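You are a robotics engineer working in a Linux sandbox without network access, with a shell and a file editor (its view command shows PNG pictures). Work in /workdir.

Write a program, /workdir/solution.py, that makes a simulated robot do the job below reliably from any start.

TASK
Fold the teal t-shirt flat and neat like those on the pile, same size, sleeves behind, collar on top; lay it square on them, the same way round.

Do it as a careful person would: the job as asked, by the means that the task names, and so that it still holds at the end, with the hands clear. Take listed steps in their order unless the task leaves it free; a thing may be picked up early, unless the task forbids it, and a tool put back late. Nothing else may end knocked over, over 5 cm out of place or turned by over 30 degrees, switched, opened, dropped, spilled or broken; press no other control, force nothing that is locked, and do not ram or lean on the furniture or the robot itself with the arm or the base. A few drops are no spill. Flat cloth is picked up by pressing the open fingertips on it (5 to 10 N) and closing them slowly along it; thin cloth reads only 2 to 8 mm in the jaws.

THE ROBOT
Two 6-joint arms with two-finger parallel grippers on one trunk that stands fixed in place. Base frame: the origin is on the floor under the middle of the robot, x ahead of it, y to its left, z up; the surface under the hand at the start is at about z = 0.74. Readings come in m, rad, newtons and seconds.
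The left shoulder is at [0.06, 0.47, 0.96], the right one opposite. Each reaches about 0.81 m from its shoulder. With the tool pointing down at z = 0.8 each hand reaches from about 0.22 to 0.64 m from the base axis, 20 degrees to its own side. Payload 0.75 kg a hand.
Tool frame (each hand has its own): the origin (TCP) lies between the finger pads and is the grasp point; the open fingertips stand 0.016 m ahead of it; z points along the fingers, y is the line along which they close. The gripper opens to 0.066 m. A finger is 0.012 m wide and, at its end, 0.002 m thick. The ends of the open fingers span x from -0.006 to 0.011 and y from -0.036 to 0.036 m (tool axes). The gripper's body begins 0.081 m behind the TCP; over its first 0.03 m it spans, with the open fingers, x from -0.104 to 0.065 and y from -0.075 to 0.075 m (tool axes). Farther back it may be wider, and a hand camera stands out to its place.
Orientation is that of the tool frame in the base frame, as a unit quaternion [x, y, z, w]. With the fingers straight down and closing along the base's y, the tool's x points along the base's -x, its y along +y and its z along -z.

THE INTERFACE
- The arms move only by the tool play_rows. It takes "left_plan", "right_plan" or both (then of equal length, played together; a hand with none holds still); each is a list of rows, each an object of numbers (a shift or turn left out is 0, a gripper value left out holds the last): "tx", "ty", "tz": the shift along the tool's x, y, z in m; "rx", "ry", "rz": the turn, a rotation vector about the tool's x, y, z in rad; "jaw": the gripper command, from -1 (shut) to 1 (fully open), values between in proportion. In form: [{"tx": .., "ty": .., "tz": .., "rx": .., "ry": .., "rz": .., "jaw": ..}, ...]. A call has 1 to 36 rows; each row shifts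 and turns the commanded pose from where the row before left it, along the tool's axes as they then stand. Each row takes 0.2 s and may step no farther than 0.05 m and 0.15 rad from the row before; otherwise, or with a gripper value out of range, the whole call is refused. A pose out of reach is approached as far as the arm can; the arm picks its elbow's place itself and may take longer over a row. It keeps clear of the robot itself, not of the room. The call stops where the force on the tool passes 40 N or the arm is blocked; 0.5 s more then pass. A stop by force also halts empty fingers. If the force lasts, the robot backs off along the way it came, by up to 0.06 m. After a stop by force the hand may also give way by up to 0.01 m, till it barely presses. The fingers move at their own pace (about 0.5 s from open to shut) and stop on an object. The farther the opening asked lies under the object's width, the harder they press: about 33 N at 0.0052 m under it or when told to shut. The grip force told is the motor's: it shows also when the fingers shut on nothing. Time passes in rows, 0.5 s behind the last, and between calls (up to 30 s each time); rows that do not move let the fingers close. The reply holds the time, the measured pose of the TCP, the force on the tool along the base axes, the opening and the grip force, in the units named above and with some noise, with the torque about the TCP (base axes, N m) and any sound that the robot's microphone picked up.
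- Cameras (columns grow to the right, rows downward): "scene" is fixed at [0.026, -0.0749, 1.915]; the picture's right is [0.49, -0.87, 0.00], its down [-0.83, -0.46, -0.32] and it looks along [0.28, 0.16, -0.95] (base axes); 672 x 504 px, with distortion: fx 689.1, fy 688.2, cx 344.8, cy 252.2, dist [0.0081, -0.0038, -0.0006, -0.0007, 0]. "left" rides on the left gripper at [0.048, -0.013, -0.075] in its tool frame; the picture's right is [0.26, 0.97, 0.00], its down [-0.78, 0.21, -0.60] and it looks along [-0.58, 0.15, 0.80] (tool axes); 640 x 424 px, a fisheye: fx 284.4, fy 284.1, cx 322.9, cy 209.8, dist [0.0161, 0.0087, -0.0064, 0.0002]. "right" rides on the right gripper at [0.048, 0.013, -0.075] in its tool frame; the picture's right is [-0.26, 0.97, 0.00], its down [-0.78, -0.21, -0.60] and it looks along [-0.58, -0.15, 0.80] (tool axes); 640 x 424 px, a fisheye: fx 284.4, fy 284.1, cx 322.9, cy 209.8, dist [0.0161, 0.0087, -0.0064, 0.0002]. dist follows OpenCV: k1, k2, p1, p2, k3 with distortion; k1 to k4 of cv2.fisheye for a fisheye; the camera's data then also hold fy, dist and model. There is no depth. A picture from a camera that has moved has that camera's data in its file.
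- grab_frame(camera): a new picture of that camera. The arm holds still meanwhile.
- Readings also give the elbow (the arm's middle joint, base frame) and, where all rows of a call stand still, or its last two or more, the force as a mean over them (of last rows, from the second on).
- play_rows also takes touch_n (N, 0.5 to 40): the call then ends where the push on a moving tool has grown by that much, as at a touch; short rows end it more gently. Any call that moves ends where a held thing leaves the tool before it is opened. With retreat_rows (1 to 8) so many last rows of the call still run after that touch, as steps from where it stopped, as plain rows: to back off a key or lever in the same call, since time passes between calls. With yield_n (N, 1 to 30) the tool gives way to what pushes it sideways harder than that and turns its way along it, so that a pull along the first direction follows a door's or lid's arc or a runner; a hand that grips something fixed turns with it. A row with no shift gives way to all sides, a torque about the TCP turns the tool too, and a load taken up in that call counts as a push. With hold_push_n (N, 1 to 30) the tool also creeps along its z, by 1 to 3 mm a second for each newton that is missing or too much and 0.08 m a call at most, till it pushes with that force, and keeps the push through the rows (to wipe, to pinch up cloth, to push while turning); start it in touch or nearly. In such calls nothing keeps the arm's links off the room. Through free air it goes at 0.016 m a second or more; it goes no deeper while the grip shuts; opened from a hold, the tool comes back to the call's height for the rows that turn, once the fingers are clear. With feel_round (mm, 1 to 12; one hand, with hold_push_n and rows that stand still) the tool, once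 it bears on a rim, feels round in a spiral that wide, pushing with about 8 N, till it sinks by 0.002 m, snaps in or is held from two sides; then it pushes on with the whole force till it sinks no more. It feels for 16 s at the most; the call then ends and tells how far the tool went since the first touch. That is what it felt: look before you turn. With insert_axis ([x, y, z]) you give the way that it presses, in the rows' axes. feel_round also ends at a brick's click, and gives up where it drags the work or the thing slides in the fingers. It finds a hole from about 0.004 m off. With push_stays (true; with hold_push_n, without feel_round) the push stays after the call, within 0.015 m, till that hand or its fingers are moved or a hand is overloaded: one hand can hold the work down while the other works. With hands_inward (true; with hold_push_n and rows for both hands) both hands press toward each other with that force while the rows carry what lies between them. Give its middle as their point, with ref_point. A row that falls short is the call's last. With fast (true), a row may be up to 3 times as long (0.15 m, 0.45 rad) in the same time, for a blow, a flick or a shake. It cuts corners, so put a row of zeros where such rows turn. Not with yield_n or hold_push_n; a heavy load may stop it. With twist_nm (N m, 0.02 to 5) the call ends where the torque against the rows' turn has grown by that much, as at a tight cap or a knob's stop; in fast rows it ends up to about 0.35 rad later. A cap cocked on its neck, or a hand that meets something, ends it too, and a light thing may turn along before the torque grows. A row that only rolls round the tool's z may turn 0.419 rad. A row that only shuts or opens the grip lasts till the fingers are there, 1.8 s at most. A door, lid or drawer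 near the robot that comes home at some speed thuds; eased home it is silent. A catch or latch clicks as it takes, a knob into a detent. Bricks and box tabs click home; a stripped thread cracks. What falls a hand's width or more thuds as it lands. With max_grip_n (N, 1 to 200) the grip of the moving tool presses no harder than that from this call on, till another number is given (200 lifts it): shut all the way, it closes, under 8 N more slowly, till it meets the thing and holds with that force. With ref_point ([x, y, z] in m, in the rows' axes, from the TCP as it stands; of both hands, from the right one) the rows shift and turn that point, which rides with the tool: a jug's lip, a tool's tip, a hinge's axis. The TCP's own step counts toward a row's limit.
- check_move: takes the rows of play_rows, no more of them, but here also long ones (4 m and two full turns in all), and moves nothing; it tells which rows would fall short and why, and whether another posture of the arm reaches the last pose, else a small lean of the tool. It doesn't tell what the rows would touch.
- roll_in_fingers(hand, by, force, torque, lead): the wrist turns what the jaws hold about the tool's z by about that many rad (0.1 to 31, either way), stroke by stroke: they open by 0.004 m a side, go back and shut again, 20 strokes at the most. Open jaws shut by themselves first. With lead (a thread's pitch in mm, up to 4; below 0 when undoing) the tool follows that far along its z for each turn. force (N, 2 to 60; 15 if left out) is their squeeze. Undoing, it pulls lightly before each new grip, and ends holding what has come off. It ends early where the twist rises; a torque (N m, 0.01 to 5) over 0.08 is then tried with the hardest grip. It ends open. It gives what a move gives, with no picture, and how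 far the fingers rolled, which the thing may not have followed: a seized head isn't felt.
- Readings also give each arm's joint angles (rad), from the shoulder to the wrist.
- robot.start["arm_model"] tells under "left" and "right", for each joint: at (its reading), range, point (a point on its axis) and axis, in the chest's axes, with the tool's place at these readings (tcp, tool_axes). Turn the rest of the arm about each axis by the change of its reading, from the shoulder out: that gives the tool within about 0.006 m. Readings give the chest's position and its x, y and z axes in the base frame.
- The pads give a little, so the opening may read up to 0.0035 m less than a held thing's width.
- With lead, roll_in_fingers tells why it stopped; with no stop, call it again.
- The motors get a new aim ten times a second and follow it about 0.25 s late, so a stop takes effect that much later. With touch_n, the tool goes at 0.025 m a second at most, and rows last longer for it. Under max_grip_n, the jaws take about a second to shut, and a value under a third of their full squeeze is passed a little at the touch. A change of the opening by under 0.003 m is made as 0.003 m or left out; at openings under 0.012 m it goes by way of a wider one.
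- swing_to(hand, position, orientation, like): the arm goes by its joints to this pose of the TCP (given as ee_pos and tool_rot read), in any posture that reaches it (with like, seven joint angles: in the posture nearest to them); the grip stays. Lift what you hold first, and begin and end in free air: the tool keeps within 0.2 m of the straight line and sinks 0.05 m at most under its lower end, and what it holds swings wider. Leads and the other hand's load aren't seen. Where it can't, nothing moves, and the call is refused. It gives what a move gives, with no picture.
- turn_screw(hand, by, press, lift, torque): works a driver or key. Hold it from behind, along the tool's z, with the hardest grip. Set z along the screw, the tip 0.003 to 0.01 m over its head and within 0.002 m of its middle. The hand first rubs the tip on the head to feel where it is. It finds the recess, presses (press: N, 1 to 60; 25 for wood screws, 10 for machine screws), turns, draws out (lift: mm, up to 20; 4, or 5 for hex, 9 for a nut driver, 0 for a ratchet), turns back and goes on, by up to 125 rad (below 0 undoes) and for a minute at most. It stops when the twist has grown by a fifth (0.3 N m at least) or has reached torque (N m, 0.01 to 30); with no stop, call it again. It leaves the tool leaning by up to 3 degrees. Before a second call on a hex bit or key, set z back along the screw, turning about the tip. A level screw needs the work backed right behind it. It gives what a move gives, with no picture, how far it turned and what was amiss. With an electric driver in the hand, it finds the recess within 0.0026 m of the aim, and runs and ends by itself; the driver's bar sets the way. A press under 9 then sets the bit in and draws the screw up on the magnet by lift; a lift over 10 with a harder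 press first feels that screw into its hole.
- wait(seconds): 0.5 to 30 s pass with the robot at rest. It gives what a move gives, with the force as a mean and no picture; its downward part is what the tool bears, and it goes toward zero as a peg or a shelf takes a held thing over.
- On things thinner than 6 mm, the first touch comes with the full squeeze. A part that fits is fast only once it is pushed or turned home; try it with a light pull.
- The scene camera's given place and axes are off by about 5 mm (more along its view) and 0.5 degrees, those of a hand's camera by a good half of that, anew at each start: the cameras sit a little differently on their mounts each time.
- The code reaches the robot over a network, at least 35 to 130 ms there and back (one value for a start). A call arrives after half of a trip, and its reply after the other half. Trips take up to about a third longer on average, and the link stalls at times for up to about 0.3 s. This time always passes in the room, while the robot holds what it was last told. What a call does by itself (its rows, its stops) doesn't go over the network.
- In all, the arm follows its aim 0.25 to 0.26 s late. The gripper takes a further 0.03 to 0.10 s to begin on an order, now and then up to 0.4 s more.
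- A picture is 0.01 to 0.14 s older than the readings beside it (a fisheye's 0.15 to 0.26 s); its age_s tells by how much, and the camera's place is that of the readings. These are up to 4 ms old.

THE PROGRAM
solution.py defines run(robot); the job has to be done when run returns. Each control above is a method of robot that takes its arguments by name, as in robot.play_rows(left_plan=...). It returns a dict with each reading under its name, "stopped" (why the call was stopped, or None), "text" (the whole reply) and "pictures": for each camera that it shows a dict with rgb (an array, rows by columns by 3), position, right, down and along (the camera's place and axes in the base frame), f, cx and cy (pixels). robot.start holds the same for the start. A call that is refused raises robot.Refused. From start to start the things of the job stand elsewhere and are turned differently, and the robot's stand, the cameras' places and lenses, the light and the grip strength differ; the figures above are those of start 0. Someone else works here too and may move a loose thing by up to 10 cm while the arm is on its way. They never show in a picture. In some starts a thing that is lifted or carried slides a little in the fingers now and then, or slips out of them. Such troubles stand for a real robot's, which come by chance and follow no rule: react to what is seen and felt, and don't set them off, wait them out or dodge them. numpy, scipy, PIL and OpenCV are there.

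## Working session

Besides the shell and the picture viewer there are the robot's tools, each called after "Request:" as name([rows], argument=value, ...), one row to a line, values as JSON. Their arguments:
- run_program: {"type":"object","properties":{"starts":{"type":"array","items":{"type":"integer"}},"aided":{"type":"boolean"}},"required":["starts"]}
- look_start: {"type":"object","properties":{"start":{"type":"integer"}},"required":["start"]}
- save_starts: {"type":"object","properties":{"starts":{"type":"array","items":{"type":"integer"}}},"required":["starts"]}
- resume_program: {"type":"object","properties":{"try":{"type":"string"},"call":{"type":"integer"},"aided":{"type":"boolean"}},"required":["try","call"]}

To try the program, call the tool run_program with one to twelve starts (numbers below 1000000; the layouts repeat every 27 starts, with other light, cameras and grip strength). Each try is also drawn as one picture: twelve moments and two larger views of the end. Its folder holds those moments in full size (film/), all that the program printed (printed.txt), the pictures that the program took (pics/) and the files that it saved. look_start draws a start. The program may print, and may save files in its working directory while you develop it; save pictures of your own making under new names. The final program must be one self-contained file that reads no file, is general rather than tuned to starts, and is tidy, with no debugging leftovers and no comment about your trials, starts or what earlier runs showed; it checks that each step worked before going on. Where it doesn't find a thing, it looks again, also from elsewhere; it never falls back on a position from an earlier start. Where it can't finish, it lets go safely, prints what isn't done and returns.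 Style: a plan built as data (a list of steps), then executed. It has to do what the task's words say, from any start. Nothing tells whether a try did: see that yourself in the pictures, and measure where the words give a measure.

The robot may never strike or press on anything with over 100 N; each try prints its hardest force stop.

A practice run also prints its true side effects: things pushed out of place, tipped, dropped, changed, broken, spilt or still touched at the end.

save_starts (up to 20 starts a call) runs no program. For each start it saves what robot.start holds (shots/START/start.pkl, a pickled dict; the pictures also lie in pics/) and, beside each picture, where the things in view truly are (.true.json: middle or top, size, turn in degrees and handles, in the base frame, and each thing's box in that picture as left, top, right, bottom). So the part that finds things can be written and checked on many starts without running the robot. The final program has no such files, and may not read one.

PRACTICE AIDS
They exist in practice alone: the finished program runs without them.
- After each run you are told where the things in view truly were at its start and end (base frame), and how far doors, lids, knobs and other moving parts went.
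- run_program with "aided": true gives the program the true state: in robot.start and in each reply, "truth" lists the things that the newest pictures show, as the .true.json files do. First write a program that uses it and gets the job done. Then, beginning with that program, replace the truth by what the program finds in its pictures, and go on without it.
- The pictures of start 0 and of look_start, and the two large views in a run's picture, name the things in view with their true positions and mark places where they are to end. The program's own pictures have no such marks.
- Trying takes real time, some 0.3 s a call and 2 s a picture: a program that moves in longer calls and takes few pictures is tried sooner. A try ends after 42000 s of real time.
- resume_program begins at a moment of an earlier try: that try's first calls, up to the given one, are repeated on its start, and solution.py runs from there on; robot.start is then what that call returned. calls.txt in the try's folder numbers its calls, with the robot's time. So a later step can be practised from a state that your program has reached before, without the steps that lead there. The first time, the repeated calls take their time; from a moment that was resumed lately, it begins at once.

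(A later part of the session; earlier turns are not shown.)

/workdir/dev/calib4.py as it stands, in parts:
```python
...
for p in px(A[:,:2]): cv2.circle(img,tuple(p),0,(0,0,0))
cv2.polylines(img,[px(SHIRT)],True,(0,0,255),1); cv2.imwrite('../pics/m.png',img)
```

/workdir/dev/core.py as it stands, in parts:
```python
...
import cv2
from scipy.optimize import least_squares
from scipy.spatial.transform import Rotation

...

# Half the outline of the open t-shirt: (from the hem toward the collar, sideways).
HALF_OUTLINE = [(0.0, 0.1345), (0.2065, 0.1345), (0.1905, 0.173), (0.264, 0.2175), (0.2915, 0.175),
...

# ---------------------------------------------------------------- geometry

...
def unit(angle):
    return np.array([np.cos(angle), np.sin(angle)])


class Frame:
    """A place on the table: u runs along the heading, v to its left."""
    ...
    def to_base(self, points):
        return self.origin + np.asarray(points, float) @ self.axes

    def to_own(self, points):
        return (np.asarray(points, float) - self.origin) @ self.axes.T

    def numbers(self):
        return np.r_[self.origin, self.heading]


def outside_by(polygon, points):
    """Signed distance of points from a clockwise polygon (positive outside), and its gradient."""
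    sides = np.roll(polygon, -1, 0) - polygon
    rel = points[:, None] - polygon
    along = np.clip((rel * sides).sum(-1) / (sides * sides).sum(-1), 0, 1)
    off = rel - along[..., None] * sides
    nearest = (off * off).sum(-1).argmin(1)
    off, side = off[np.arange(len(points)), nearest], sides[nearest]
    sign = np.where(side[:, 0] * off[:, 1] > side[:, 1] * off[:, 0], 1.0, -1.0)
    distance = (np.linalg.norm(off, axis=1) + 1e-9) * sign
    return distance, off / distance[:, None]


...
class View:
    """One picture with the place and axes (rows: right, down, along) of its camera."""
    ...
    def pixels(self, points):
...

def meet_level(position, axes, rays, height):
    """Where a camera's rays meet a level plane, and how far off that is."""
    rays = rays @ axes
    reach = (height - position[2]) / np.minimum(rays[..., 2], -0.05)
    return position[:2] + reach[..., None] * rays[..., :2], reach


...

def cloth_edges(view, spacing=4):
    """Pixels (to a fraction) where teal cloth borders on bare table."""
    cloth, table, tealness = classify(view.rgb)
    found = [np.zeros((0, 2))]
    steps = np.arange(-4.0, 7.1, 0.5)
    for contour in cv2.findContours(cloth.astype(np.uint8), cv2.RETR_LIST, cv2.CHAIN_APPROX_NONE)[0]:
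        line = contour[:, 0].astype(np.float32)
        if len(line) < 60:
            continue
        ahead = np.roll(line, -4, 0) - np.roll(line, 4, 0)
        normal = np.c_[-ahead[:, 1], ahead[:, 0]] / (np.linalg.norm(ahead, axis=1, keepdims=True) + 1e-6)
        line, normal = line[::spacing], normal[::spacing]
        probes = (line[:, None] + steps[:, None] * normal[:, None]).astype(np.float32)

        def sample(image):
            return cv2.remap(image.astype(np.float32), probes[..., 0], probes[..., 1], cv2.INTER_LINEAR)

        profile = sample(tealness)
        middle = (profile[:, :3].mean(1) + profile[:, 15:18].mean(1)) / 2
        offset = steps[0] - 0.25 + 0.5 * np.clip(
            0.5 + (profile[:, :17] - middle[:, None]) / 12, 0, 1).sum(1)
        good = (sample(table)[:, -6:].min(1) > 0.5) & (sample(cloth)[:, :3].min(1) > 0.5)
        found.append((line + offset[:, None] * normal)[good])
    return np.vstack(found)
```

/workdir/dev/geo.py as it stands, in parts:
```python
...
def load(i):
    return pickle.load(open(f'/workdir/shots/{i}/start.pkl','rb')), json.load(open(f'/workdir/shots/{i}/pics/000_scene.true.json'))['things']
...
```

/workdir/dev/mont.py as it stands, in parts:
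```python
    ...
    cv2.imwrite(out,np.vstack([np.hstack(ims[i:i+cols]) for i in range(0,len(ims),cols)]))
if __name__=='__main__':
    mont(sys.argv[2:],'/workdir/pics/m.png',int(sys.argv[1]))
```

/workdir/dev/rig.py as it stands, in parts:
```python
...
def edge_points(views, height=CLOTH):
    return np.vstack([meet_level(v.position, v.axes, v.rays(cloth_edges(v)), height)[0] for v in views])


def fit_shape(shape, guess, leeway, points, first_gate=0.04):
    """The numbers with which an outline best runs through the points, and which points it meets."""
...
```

Request:
run_program(starts=[2,3,7,9,12,14,18,19,22,23,24,26], aided=true)

```text
start 2: the program ran to its end; ended at 97 s after 69 calls; force stops 0; side effects: none; picture: runs/015_start2/film.png
truly, at the start (base frame, m): teal t-shirt middle [0.466, 0.088, 0.742], its own corners (two of the hem, then the upper outer ends) [[0.323, -0.087, 0.742], [0.257, 0.174, 0.745], [0.5, 0.312, 0.743], [0.603, -0.093, 0.743]], the middle of its top edge [0.622, 0.127, 0.742], 100% lying open; folded teal t-shirt middle [0.537, -0.288, 0.77], turned -111.0 degrees; folded teal t-shirt middle [0.53, -0.3, 0.75], turned -113.0 degrees
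truly, at the end (base frame, m): teal t-shirt middle [0.466, 0.088, 0.742], its own corners (two of the hem, then the upper outer ends) [[0.323, -0.087, 0.742], [0.257, 0.174, 0.745], [0.5, 0.312, 0.743], [0.603, -0.093, 0.743]], the middle of its top edge [0.622, 0.127, 0.742], 100% lying open; folded teal t-shirt middle [0.537, -0.288, 0.77], turned -111.0 degrees; folded teal t-shirt middle [0.53, -0.3, 0.75], turned -113.0 degrees

start 3: the program ran to its end; ended at 98 s after 69 calls; force stops 0; side effects: none; picture: runs/015_start3/film.png
truly, at the start (base frame, m): teal t-shirt middle [0.43, 0.125, 0.742], its own corners (two of the hem, then the upper outer ends) [[0.241, -0.001, 0.742], [0.254, 0.268, 0.745], [0.527, 0.329, 0.743], [0.507, -0.088, 0.743]], the middle of its top edge [0.59, 0.117, 0.742], 100% lying open; folded teal t-shirt middle [0.387, -0.222, 0.77], turned -92.0 degrees; folded teal t-shirt middle [0.384, -0.233, 0.75], turned -95.0 degrees
truly, at the end (base frame, m): teal t-shirt middle [0.43, 0.125, 0.742], its own corners (two of the hem, then the upper outer ends) [[0.241, -0.001, 0.742], [0.254, 0.268, 0.745], [0.527, 0.329, 0.743], [0.507, -0.088, 0.743]], the middle of its top edge [0.59, 0.117, 0.742], 100% lying open; folded teal t-shirt middle [0.387, -0.222, 0.77], turned -92.0 degrees; folded teal t-shirt middle [0.384, -0.233, 0.75], turned -95.0 degrees

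start 7: the program ran to its end; ended at 102 s after 69 calls; force stops 0; side effects: none; picture: runs/015_start7/film.png
truly, at the start (base frame, m): teal t-shirt middle [0.436, -0.134, 0.742], its own corners (two of the hem, then the upper outer ends) [[0.237, -0.241, 0.742], [0.276, 0.025, 0.745], [0.553, 0.061, 0.743], [0.493, -0.353, 0.743]], the middle of its top edge [0.596, -0.157, 0.742], 100% lying open; folded teal t-shirt middle [0.403, -0.478, 0.77], turned -57.0 degrees; folded teal t-shirt middle [0.404, -0.487, 0.75], turned -60.0 degrees
truly, at the end (base frame, m): teal t-shirt middle [0.436, -0.134, 0.742], its own corners (two of the hem, then the upper outer ends) [[0.237, -0.241, 0.742], [0.276, 0.025, 0.745], [0.553, 0.061, 0.743], [0.493, -0.353, 0.743]], the middle of its top edge [0.596, -0.157, 0.742], 100% lying open; folded teal t-shirt middle [0.403, -0.478, 0.77], turned -57.0 degrees; folded teal t-shirt middle [0.404, -0.487, 0.75], turned -60.0 degrees

start 9: the program ran to its end; ended at 97 s after 69 calls; force stops 0; side effects: none; picture: runs/015_start9/film.png
truly, at the start (base frame, m): teal t-shirt middle [0.489, 0.145, 0.742], its own corners (two of the hem, then the upper outer ends) [[0.315, 0.0, 0.742], [0.299, 0.269, 0.745], [0.564, 0.359, 0.743], [0.589, -0.058, 0.743]], the middle of its top edge [0.649, 0.155, 0.742], 100% lying open
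truly, at the end (base frame, m): teal t-shirt middle [0.489, 0.145, 0.742], its own corners (two of the hem, then the upper outer ends) [[0.315, 0.0, 0.742], [0.299, 0.269, 0.745], [0.564, 0.359, 0.743], [0.589, -0.058, 0.743]], the middle of its top edge [0.649, 0.155, 0.742], 100% lying open; folded teal t-shirt middle [0.585, -0.268, 0.77], turned -62.0 degrees; folded teal t-shirt middle [0.586, -0.273, 0.75], turned -65.0 degrees

start 12: the program ran to its end; ended at 101 s after 69 calls; force stops 0; side effects: none; picture: runs/015_start12/film.png
truly, at the start (base frame, m): teal t-shirt middle [0.427, 0.051, 0.742], its own corners (two of the hem, then the upper outer ends) [[0.263, -0.105, 0.742], [0.229, 0.162, 0.745], [0.487, 0.27, 0.743], [0.54, -0.145, 0.743]], the middle of its top edge [0.586, 0.071, 0.742], 100% lying open; folded teal t-shirt middle [0.509, -0.287, 0.77], turned -121.0 degrees; folded teal t-shirt middle [0.501, -0.292, 0.75], turned -124.0 degrees
truly, at the end (base frame, m): teal t-shirt middle [0.427, 0.051, 0.742], its own corners (two of the hem, then the upper outer ends) [[0.263, -0.105, 0.742], [0.229, 0.162, 0.745], [0.487, 0.27, 0.743], [0.54, -0.145, 0.743]], the middle of its top edge [0.586, 0.071, 0.742], 100% lying open; folded teal t-shirt middle [0.509, -0.287, 0.77], turned -121.0 degrees; folded teal t-shirt middle [0.501, -0.292, 0.75], turned -124.0 degrees

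start 14: the program ran to its end; ended at 98 s after 69 calls; force stops 0; side effects: none; picture: runs/015_start14/film.png
truly, at the start (base frame, m): teal t-shirt middle [0.497, 0.073, 0.742], its own corners (two of the hem, then the upper outer ends) [[0.332, -0.082, 0.742], [0.3, 0.185, 0.745], [0.559, 0.292, 0.743], [0.609, -0.124, 0.743]], the middle of its top edge [0.656, 0.093, 0.742], 100% lying open; folded teal t-shirt middle [0.507, -0.236, 0.77], turned -67.0 degrees; folded teal t-shirt middle [0.507, -0.239, 0.75], turned -70.0 degrees
truly, at the end (base frame, m): teal t-shirt middle [0.497, 0.073, 0.742], its own corners (two of the hem, then the upper outer ends) [[0.332, -0.082, 0.742], [0.3, 0.185, 0.745], [0.559, 0.292, 0.743], [0.609, -0.124, 0.743]], the middle of its top edge [0.656, 0.093, 0.742], 100% lying open; folded teal t-shirt middle [0.507, -0.236, 0.77], turned -67.0 degrees; folded teal t-shirt middle [0.507, -0.239, 0.75], turned -70.0 degrees

start 18: the program ran to its end; ended at 100 s after 69 calls; force stops 0; side effects: none; picture: runs/015_start18/film.png
truly, at the start (base frame, m): teal t-shirt middle [0.399, 0.023, 0.742], its own corners (two of the hem, then the upper outer ends) [[0.234, -0.133, 0.742], [0.202, 0.135, 0.745], [0.46, 0.242, 0.743], [0.511, -0.174, 0.743]], the middle of its top edge [0.558, 0.043, 0.742], 100% lying open; folded teal t-shirt middle [0.328, -0.321, 0.77], turned -83.0 degrees; folded teal t-shirt middle [0.328, -0.326, 0.75], turned -86.0 degrees
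truly, at the end (base frame, m): teal t-shirt middle [0.399, 0.023, 0.742], its own corners (two of the hem, then the upper outer ends) [[0.234, -0.133, 0.742], [0.202, 0.135, 0.745], [0.46, 0.242, 0.743], [0.511, -0.174, 0.743]], the middle of its top edge [0.558, 0.043, 0.742], 100% lying open; folded teal t-shirt middle [0.328, -0.321, 0.77], turned -83.0 degrees; folded teal t-shirt middle [0.328, -0.326, 0.75], turned -86.0 degrees

start 19: the program ran to its end; ended at 100 s after 69 calls; force stops 0; side effects: none; picture: runs/015_start19/film.png
truly, at the start (base frame, m): teal t-shirt middle [0.426, 0.073, 0.742], its own corners (two of the hem, then the upper outer ends) [[0.24, -0.057, 0.742], [0.247, 0.212, 0.745], [0.519, 0.28, 0.743], [0.508, -0.138, 0.743]], the middle of its top edge [0.586, 0.069, 0.742], 100% lying open; folded teal t-shirt middle [0.351, -0.272, 0.77], turned -86.0 degrees; folded teal t-shirt middle [0.35, -0.279, 0.75], turned -88.0 degrees
truly, at the end (base frame, m): teal t-shirt middle [0.426, 0.073, 0.742], its own corners (two of the hem, then the upper outer ends) [[0.24, -0.057, 0.742], [0.247, 0.212, 0.745], [0.519, 0.28, 0.743], [0.508, -0.138, 0.743]], the middle of its top edge [0.586, 0.069, 0.742], 100% lying open; folded teal t-shirt middle [0.351, -0.272, 0.77], turned -86.0 degrees; folded teal t-shirt middle [0.35, -0.279, 0.75], turned -88.0 degrees

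start 22: the program ran to its end; ended at 99 s after 69 calls; force stops 0; side effects: none; picture: runs/015_start22/film.png
truly, at the start (base frame, m): teal t-shirt middle [0.417, -0.041, 0.742], its own corners (two of the hem, then the upper outer ends) [[0.239, -0.181, 0.742], [0.23, 0.088, 0.745], [0.498, 0.171, 0.743], [0.511, -0.247, 0.743]], the middle of its top edge [0.577, -0.036, 0.742], 100% lying open; folded teal t-shirt middle [0.404, -0.407, 0.77], turned -50.0 degrees; folded teal t-shirt middle [0.405, -0.417, 0.75], turned -53.0 degrees
truly, at the end (base frame, m): teal t-shirt middle [0.417, -0.041, 0.742], its own corners (two of the hem, then the upper outer ends) [[0.239, -0.181, 0.742], [0.23, 0.088, 0.745], [0.498, 0.171, 0.743], [0.511, -0.247, 0.743]], the middle of its top edge [0.577, -0.036, 0.742], 100% lying open; folded teal t-shirt middle [0.404, -0.407, 0.77], turned -50.0 degrees; folded teal t-shirt middle [0.405, -0.417, 0.75], turned -53.0 degrees

start 23: the program ran to its end; ended at 100 s after 69 calls; force stops 0; side effects: none; picture: runs/015_start23/film.png
truly, at the start (base frame, m): teal t-shirt middle [0.415, -0.08, 0.742], its own corners (two of the hem, then the upper outer ends) [[0.23, -0.212, 0.742], [0.235, 0.057, 0.745], [0.506, 0.128, 0.743], [0.499, -0.291, 0.743]], the middle of its top edge [0.575, -0.083, 0.742], 100% lying open; folded teal t-shirt middle [0.351, -0.44, 0.77], turned -73.0 degrees; folded teal t-shirt middle [0.351, -0.444, 0.75], turned -75.0 degrees
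truly, at the end (base frame, m): teal t-shirt middle [0.415, -0.08, 0.742], its own corners (two of the hem, then the upper outer ends) [[0.23, -0.212, 0.742], [0.235, 0.057, 0.745], [0.506, 0.128, 0.743], [0.499, -0.291, 0.743]], the middle of its top edge [0.575, -0.083, 0.742], 100% lying open; folded teal t-shirt middle [0.351, -0.44, 0.77], turned -73.0 degrees; folded teal t-shirt middle [0.351, -0.444, 0.75], turned -75.0 degrees

start 24: the program ran to its end; ended at 100 s after 69 calls; force stops 0; side effects: none; picture: runs/015_start24/film.png
truly, at the start (base frame, m): teal t-shirt middle [0.524, 0.125, 0.742], its own corners (two of the hem, then the upper outer ends) [[0.309, 0.054, 0.742], [0.394, 0.31, 0.745], [0.673, 0.296, 0.743], [0.542, -0.101, 0.743]], the middle of its top edge [0.677, 0.074, 0.742], 100% lying open; folded teal t-shirt middle [0.421, -0.265, 0.77], turned -81.0 degrees; folded teal t-shirt middle [0.421, -0.269, 0.75], turned -84.0 degrees
truly, at the end (base frame, m): teal t-shirt middle [0.524, 0.125, 0.742], its own corners (two of the hem, then the upper outer ends) [[0.309, 0.054, 0.742], [0.394, 0.31, 0.745], [0.673, 0.296, 0.743], [0.542, -0.101, 0.743]], the middle of its top edge [0.677, 0.074, 0.742], 100% lying open; folded teal t-shirt middle [0.421, -0.265, 0.77], turned -81.0 degrees; folded teal t-shirt middle [0.421, -0.269, 0.75], turned -84.0 degrees

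start 26: the program ran to its end; ended at 102 s after 69 calls; force stops 0; side effects: none; picture: runs/015_start26/film.png
truly, at the start (base frame, m): teal t-shirt middle [0.376, -0.117, 0.742], its own corners (two of the hem, then the upper outer ends) [[0.208, -0.269, 0.742], [0.181, -0.001, 0.745], [0.442, 0.1, 0.743], [0.484, -0.316, 0.743]], the middle of its top edge [0.536, -0.101, 0.742], 100% lying open; folded teal t-shirt middle [0.34, -0.521, 0.77], turned -100.0 degrees; folded teal t-shirt middle [0.335, -0.536, 0.75], turned -103.0 degrees
truly, at the end (base frame, m): teal t-shirt middle [0.376, -0.117, 0.742], its own corners (two of the hem, then the upper outer ends) [[0.208, -0.269, 0.742], [0.181, -0.001, 0.745], [0.442, 0.1, 0.743], [0.484, -0.316, 0.743]], the middle of its top edge [0.536, -0.101, 0.742], 100% lying open; folded teal t-shirt middle [0.34, -0.521, 0.77], turned -100.0 degrees; folded teal t-shirt middle [0.335, -0.536, 0.75], turned -103.0 degrees
```

```bash
cd /workdir/runs; for d in 015*; do echo $d; grep -E 'calibrated|TRUE FRAME|rough|PILE|\|' $d/log.txt | cut -c1-150; done
```

```text
015_start12
calibrated (0.247,0.026,7.0) 0.0005398076451739679
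   TRUE FRAME [0.246 0.029] 7.1
rough 0.5250000000000004 -0.2749999999999996 0.8440732
PILE [{'name': 'folded teal t-shirt', 'centre': [0.509, -0.287, 0.77], 'size': [0.163, 0.178, 0.02], 'yaw': -121.0, 'tilt': 0, 'foot_top_z': [0.76, 0.
015_start14
calibrated (0.321,0.048,6.5) 0.0004690752224770783
   TRUE FRAME [0.316 0.051] 7.0
rough 0.5150000000000003 -0.23499999999999954 1.0216804
PILE [{'name': 'folded teal t-shirt', 'centre': [0.507, -0.236, 0.77], 'size': [0.163, 0.178, 0.02], 'yaw': -67.0, 'tilt': 0, 'foot_top_z': [0.76, 0.7
015_start18
calibrated (0.221,-0.000,6.9) 0.0005319575519126057
   TRUE FRAME [0.218 0.001] 7.0
rough 0.3450000000000002 -0.33499999999999963 0.94452107
PILE [{'name': 'folded teal t-shirt', 'centre': [0.328, -0.321, 0.77], 'size': [0.163, 0.178, 0.02], 'yaw': -83.0, 'tilt': 0, 'foot_top_z': [0.76, 0.7
015_start19
calibrated (0.248,0.081,-1.1) 0.000566444502009614
   TRUE FRAME [0.243 0.077] -1.4
rough 0.3450000000000002 -0.2749999999999996 0.67072535
PILE [{'name': 'folded teal t-shirt', 'centre': [0.351, -0.272, 0.77], 'size': [0.163, 0.178, 0.02], 'yaw': -86.0, 'tilt': 0, 'foot_top_z': [0.76, 0.7
015_start2
calibrated (0.283,0.041,14.8) 0.0006226547281670362
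   TRUE FRAME [0.29  0.043] 14.1
rough 0.5350000000000004 -0.3049999999999996 0.9817191
PILE [{'name': 'folded teal t-shirt', 'centre': [0.537, -0.288, 0.77], 'size': [0.163, 0.178, 0.02], 'yaw': -111.0, 'tilt': 0, 'foot_top_z': [0.76, 0.
015_start22
calibrated (0.232,-0.047,2.4) 0.0005936770656211626
   TRUE FRAME [ 0.234 -0.046] 1.8
rough 0.41500000000000026 -0.3849999999999997 0.72111845
PILE [{'name': 'folded teal t-shirt', 'centre': [0.404, -0.407, 0.77], 'size': [0.163, 0.178, 0.02], 'yaw': -50.0, 'tilt': 0, 'foot_top_z': [0.76, 0.7
015_start23
calibrated (0.229,-0.076,-0.8) 0.0004769515207407321
   TRUE FRAME [ 0.232 -0.077] -0.9
rough 0.3650000000000002 -0.4249999999999997 0.91487336
PILE [{'name': 'folded teal t-shirt', 'centre': [0.351, -0.44, 0.77], 'size': [0.163, 0.178, 0.02], 'yaw': -73.0, 'tilt': 0, 'foot_top_z': [0.76, 0.78
015_start24
calibrated (0.348,0.183,-17.8) 0.0004989442891192111
   TRUE FRAME [0.352 0.182] -18.4
rough 0.4450000000000003 -0.2749999999999996 0.9319745
PILE [{'name': 'folded teal t-shirt', 'centre': [0.421, -0.265, 0.77], 'size': [0.163, 0.178, 0.02], 'yaw': -81.0, 'tilt': 0, 'foot_top_z': [0.76, 0.7
015_start26
calibrated (0.199,-0.138,5.5) 0.0005336543535636714
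   TRUE FRAME [ 0.195 -0.135] 5.7
rough 0.3550000000000002 -0.5149999999999998 0.95997596
PILE [{'name': 'folded teal t-shirt', 'centre': [0.34, -0.521, 0.77], 'size': [0.163, 0.178, 0.02], 'yaw': -100.0, 'tilt': 0, 'foot_top_z': [0.76, 0.7
015_start3
calibrated (0.250,0.135,-2.2) 0.0005470900181877297
   TRUE FRAME [0.247 0.134] -2.8
rough 0.41500000000000026 -0.23499999999999954 0.82329303
PILE [{'name': 'folded teal t-shirt', 'centre': [0.387, -0.222, 0.77], 'size': [0.163, 0.178, 0.02], 'yaw': -92.0, 'tilt': 0, 'foot_top_z': [0.76, 0.7
015_start7
calibrated (0.264,-0.108,-8.4) 0.0005299378402901732
   TRUE FRAME [ 0.257 -0.108] -8.2
rough 0.42500000000000027 -0.46499999999999975 0.94230413
PILE [{'name': 'folded teal t-shirt', 'centre': [0.403, -0.478, 0.77], 'size': [0.163, 0.178, 0.02], 'yaw': -57.0, 'tilt': 0, 'foot_top_z': [0.76, 0.7
015_start9
calibrated (0.314,0.136,4.0) 0.0005094537079239492
   TRUE FRAME [0.307 0.135] 3.4
rough 0.6050000000000004 -0.24499999999999955 0.9231049
PILE [{'name': 'folded teal t-shirt', 'centre': [0.585, -0.268, 0.77], 'size': [0.163, 0.178, 0.02], 'yaw': -62.0, 'tilt': 0, 'foot_top_z': [0.76, 0.7
```

```bash
cd /workdir/dev; cat > pl.py <<'E'
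import sys,pickle,glob,re
exec(open('core.py').read()); exec(open('rig.py').read())
np.set_printoptions(precision=3,suppress=True,linewidth=200)
def lv(f):
    v=View.__new__(View); v.__dict__=pickle.load(open(f,'rb')); return v
def pile_truth(d):
    l=[x for x in open(d+'/log.txt') if x.startswith('PILE')][0]; T=eval(l[5:]); t=max(T,key=lambda t:t['centre'][2])
    return Frame(*t['centre'][:2],np.radians(t['yaw']+90))
def rect(v,F,z,half=0.125,res=0.001):
    U,V=np.meshgrid(np.arange(half,-half,-res),np.arange(half,-half,-res),indexing='ij')
    P=F.to_base(np.stack([U,V],-1)); m=v.pixels(np.concatenate([P,U[...,None]*0+z],-1)).astype(np.float32)
    return cv2.remap(v.rgb[:,:,::-1].copy(),m[...,0],m[...,1],cv2.INTER_CUBIC)
if __name__=='__main__':
    rows=[]
    for pair in ((2,3),(7,9),(18,22),(23,26)):
        r=[]
        for s in pair:
            d=f'../runs/015_start{s}'; F=pile_truth(d)
            for f in sorted(glob.glob(d+'/v*_pile_right.pkl')):
                im=rect(lv(f),F,0.772); cv2.rectangle(im,(125-82,125-89),(125+82,125+89),(0,0,255),1); cv2.putText(im,str(s),(3,14),0,0.5,(0,0,255)); r.append(im)
        rows.append(np.hstack(r))
    cv2.imwrite('../pics/m.png',np.vstack(rows))
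E
python3 pl.py
```

```text
(no output)
```

View /workdir/pics/m.png

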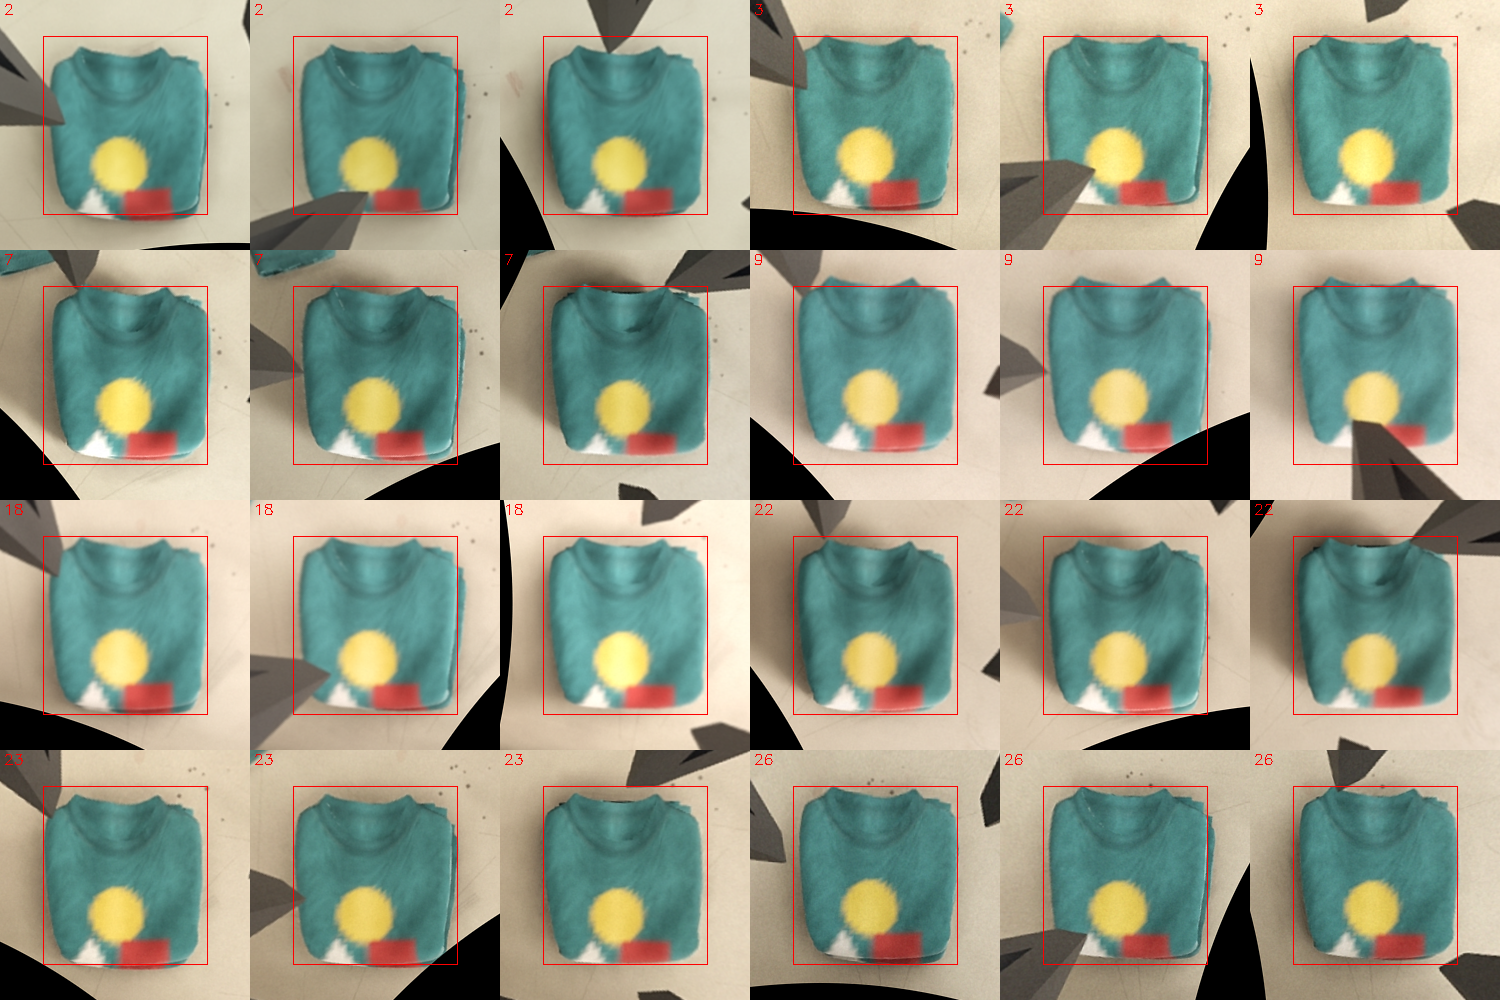

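```bash
cd /workdir; grep -rh -i -E "fall short|falls short|all .* rows" runs/*/printed.txt runs/*/log.txt 2>/dev/null | cut -c1-330 | sort | uniq -c | sort -rn | head -8; grep -n "check_move" -r dev/*.py | head -5
```

```text
      1 h90t25 [0.23, 0.1, 0.756] | right hand would fall short: row 2 (row 2: the arm would meet the robot's body; short by 0.018 m and 0.0 rad; no clear posture reaches the last pose from here; it does with the tool turned by [-0.192, 0.175, 0.07] rad about the base axes) ['right hand would fall short']
      1 h90t25 [0.21, 0.1, 0.756] | right hand would fall short: row 2 (row 2: the arm would meet the robot's body; short by 0.062 m and 0.0 rad; no clear posture reaches the last pose from here; it does with the tool turned by [0.0, 0.471, 0.227] rad about the base axes) ['right hand would fall short']
      1 h45t45 [0.59, 0.03, 0.77] | right hand would fall short: row 1 (row 1: joint 2 at its end (1 is at the shoulder); short by 0.015 m and 0.035 rad; another posture of the arm reaches the last pose) ['right hand would fall short']
      1 h45t25 [0.25, 0.1, 0.756] | right hand would fall short: row 2 (row 2: the arm would meet the robot's body; short by 0.017 m and 0.0 rad; no clear posture reaches the last pose from here; it does with the tool turned by [-0.017, 0.244, 0.087] rad about the base axes) ['right hand would fall short']
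      1 h45t25 [0.23, 0.1, 0.756] | right hand would fall short: row 2 (row 2: the arm would meet the robot's body; short by 0.048 m and 0.0 rad; no clear posture reaches the last pose from here; it does with the tool turned by [-0.035, 0.506, 0.157] rad about the base axes) ['right hand would fall short']
      1 h0 [0.21, -0.1, 0.756] | right hand would fall short: row 2 (row 2: the arm would meet the robot's body; short by 0.008 m and 0.0 rad; no clear posture reaches the last pose from here; it does with the tool turned by [-0.192, 0.192, 0.0] rad about the base axes) ['right hand would fall short']
      1 h0 [0.19, -0.1, 0.756] | right hand would fall short: row 2 (row 2: the arm would meet the robot's body; short by 0.035 m and 0.0 rad; no clear posture reaches the last pose from here; it does with the tool turned by [0.0, 0.262, 0.0] rad about the base axes) ['right hand would fall short']
dev/e2.py:7:        r=robot.check_move(**{h+'_plan':rows})
```

```bash
cd /workdir/dev; cp job.py job_old.py; cp rig.py rig_v2.py; cp core.py core_v2.py
python3 - <<'E'
s=open('core.py').read()
old=s[s.index("# Half the outline of the open"):s.index("# ---------------------------------------------------------------- geometry")]
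new='''

def mirrored(half):
    return np.array(half + [(u, -v) for u, v in half[::-1]])


# Outlines as (toward the collar, sideways): the open t-shirt from its hem, a folded one from its middle.
SHIRT = mirrored([(0.0, 0.1345), (0.2065, 0.1345), (0.1905, 0.173), (0.264, 0.2175), (0.2915, 0.175),
                  (0.3215, 0.115), (0.3465, 0.058), (0.357, 0.046), (0.3465, 0.025), (0.343, 0.008)])
FOLDED = mirrored([(-0.085, 0.055), (-0.07, 0.069), (0.0, 0.076), (0.062, 0.077), (0.074, 0.052),
                   (0.085, 0.041), (0.076, 0.02)])


'''
s=s.replace("\n"+old,new)
s=s.replace("from scipy.optimize import least_squares\n","")
s=s.replace('''    def numbers(self):
        return np.r_[self.origin, self.heading]
''','''    def numbers(self):
        return np.r_[self.origin, self.heading]

    def toward(self, other, share):
        return Frame(*(self.numbers() + share * (other.numbers() - self.numbers())))

    def grid(self, half_length, half_width, step):
        """Points of the table around the origin, by rows and columns."""
        u, v = np.arange(-half_length, half_length, step), np.arange(-half_width, half_width, step)
        return self.to_base(np.stack(np.meshgrid(u, v, indexing="ij"), -1))
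''')
s=s.replace('''    """Signed distance of points from a clockwise polygon (positive outside), and its gradient."""
    sides = np.roll(polygon, -1, 0) - polygon
''','''    """Signed distance of points from a clockwise polygon (positive outside), and its gradient."""
    points, sides = np.reshape(points, (-1, 2)), np.roll(polygon, -1, 0) - polygon
''')
s=s.replace('''def meet_level(''','''def shown_at(view, mask, grid, height):
    """What a mask of the picture holds at a grid of points on a level."""
    pixels = view.pixels(np.dstack([grid, np.full(grid.shape[:2], height)])).astype(np.float32)
    return cv2.remap(mask.astype(np.uint8), pixels[..., 0], pixels[..., 1], cv2.INTER_NEAREST) > 0


def meet_level(''')
s=s.replace('''def cloth_edges(''','''def print_colours(rgb):
    """Masks of the yellow and the red of the print on a shirt's chest."""
    red, green, blue = cv2.GaussianBlur(rgb.astype(np.float32), (0, 0), 0.8).transpose(2, 0, 1)
    return (green - blue > 0.28 * green + 8) & (red > 0.9 * green) & (red < 1.3 * green), red > 1.5 * green + 10


def cloth_edges(''')
open('core.py','w').write(s)
E
cat > pl2.py <<'E'
exec(open('pl.py').read().split("if __name__")[0])
for s in (2,3,7,9,12,14,18,19,22,23,24,26):
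    d=f'../runs/015_start{s}'; T=pile_truth(d); V=[lv(f) for f in sorted(glob.glob(d+'/v*_pile_right.pkl'))]
    out=[]
    for views in (V[1:],V[:1],V[2:]):
        c=T.origin+[0.02,-0.015]; g=Frame(*c,0).grid(0.14,0.14,0.002)
        Y=np.any([shown_at(v,print_colours(v.rgb)[0],g,0.778) for v in views],0); R=np.any([shown_at(v,print_colours(v.rgb)[1],g,0.778) for v in views],0)
        y,r=np.median(g[Y],0),np.median(g[R],0); a=np.arctan2(*(y-r)[::-1])
        pts=edge_points(views,0.768); pts=pts[np.linalg.norm(pts-c,axis=1)<0.16]
        n,met=fit_shape(lambda n:Frame(*n).to_base(FOLDED),np.r_[y+unit(a-0.6)*0.037,a-0.6],[0.03,0.03,0.3],pts,0.02); F=Frame(*n)
        out.append(f"{(T.to_own(n[:2])*1000).round(0)} {np.degrees(n[2]-T.heading):.1f} {met.sum()}/{len(pts)} y{(F.to_own(y)*1000).round(0)} r{(F.to_own(r)*1000).round(0)} {np.degrees(a-T.heading):.0f} {Y.sum()} {R.sum()}")
    print(s,' | '.join(out))
E
python3 pl2.py
```

```text
2 [-3. -4.] 3.2 127/184 y[-36.   9.] r[-75. -14.] 34 593 291 | [-4. -5.] 0.7 87/109 y[-37.  10.] r[-75. -17.] 36 554 317 | [-3. -4.] 3.1 61/82 y[-36.  13.] r[-76. -12.] 36 532 273
3 [ 7. -2.] 3.3 116/188 y[-37.  12.] r[-76. -13.] 36 599 257 | [ 7. -2.] 0.8 65/96 y[-39.  10.] r[-79. -16.] 34 562 310 | [ 7. -2.] 3.0 69/87 y[-37.  14.] r[-75. -11.] 36 555 231
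7 [  7. -11.] 1.4 96/165 y[-38.  14.] r[-78. -12.] 35 583 315 | [  6. -11.] 1.4 49/70 y[-37.  14.] r[-76. -10.] 34 552 292 | [  5. -10.] 2.2 42/59 y[-35.  16.] r[-70. -10.] 39 540 209
9 [15. -7.] 2.0 119/201 y[-39.  14.] r[-78. -13.] 37 538 298 | [15. -7.] 2.2 60/91 y[-39.  13.] r[-77. -11.] 34 500 288 | [15. -8.] 2.7 60/89 y[-36.  16.] r[-74. -17.] 44 488 147
12 [ 3. -9.] 1.8 126/193 y[-37.  12.] r[-77. -11.] 31 593 320 | [ 3. -8.] 0.8 70/108 y[-38.  12.] r[-79. -14.] 33 572 328 | [ 3. -8.] 2.0 53/78 y[-37.  13.] r[-77.  -9.] 31 547 305
14 [  1. -10.] 1.2 124/248 y[-39.  13.] r[-76. -12.] 35 549 314 | [ 0. -9.] 0.8 63/99 y[-38.  12.] r[-78. -13.] 33 514 306 | [  1. -10.] 1.5 63/106 y[-36.  14.] r[-73.  -8.] 33 505 220
18 [ 4. -8.] 2.7 115/196 y[-38.  13.] r[-76. -11.] 34 565 282 | [ 5. -6.] 1.2 56/100 y[-38.  10.] r[-78. -14.] 33 544 323 | [ 4. -8.] 2.5 63/96 y[-37.  14.] r[-73. -10.] 36 525 233
19 [ 8. -2.] 3.3 104/164 y[-39.  13.] r[-79. -12.] 36 567 312 | [ 8. -1.] 1.0 59/102 y[-39.  11.] r[-82. -14.] 31 537 346 | [ 8. -2.] 2.9 55/72 y[-38.  15.] r[-76. -11.] 37 524 254
22 [ 2. -5.] 1.7 99/137 y[-37.  11.] r[-75. -14.] 35 561 320 | [ 2. -5.] 3.0 48/66 y[-36.  15.] r[-75.  -9.] 35 519 271 | [ 2. -5.] 2.7 39/52 y[-35.  13.] r[-71. -11.] 37 514 203
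23 [-2. -3.] 2.7 118/169 y[-39.  14.] r[-77. -10.] 35 581 307 | [-2. -2.] 2.5 63/84 y[-38.  13.] r[-76. -12.] 35 556 310 | [-2. -3.] 3.0 62/77 y[-38.  16.] r[-73.  -9.] 39 539 230
24 [ 5. -4.] 2.7 118/184 y[-37.  14.] r[-77. -13.] 36 575 278 | [ 5. -1.] 2.0 87/115 y[-38.  11.] r[-77. -14.] 34 548 315 | [ 4. -4.] 2.3 68/89 y[-37.  13.] r[-74. -10.] 34 525 231
26 [ 5. -9.] 1.6 119/174 y[-38.  15.] r[-77. -11.] 35 578 278 | [ 6. -6.] 0.7 67/105 y[-39.  12.] r[-80. -13.] 32 556 323 | [ 5. -9.] 1.9 54/71 y[-38.  15.] r[-77. -10.] 35 541 271
```

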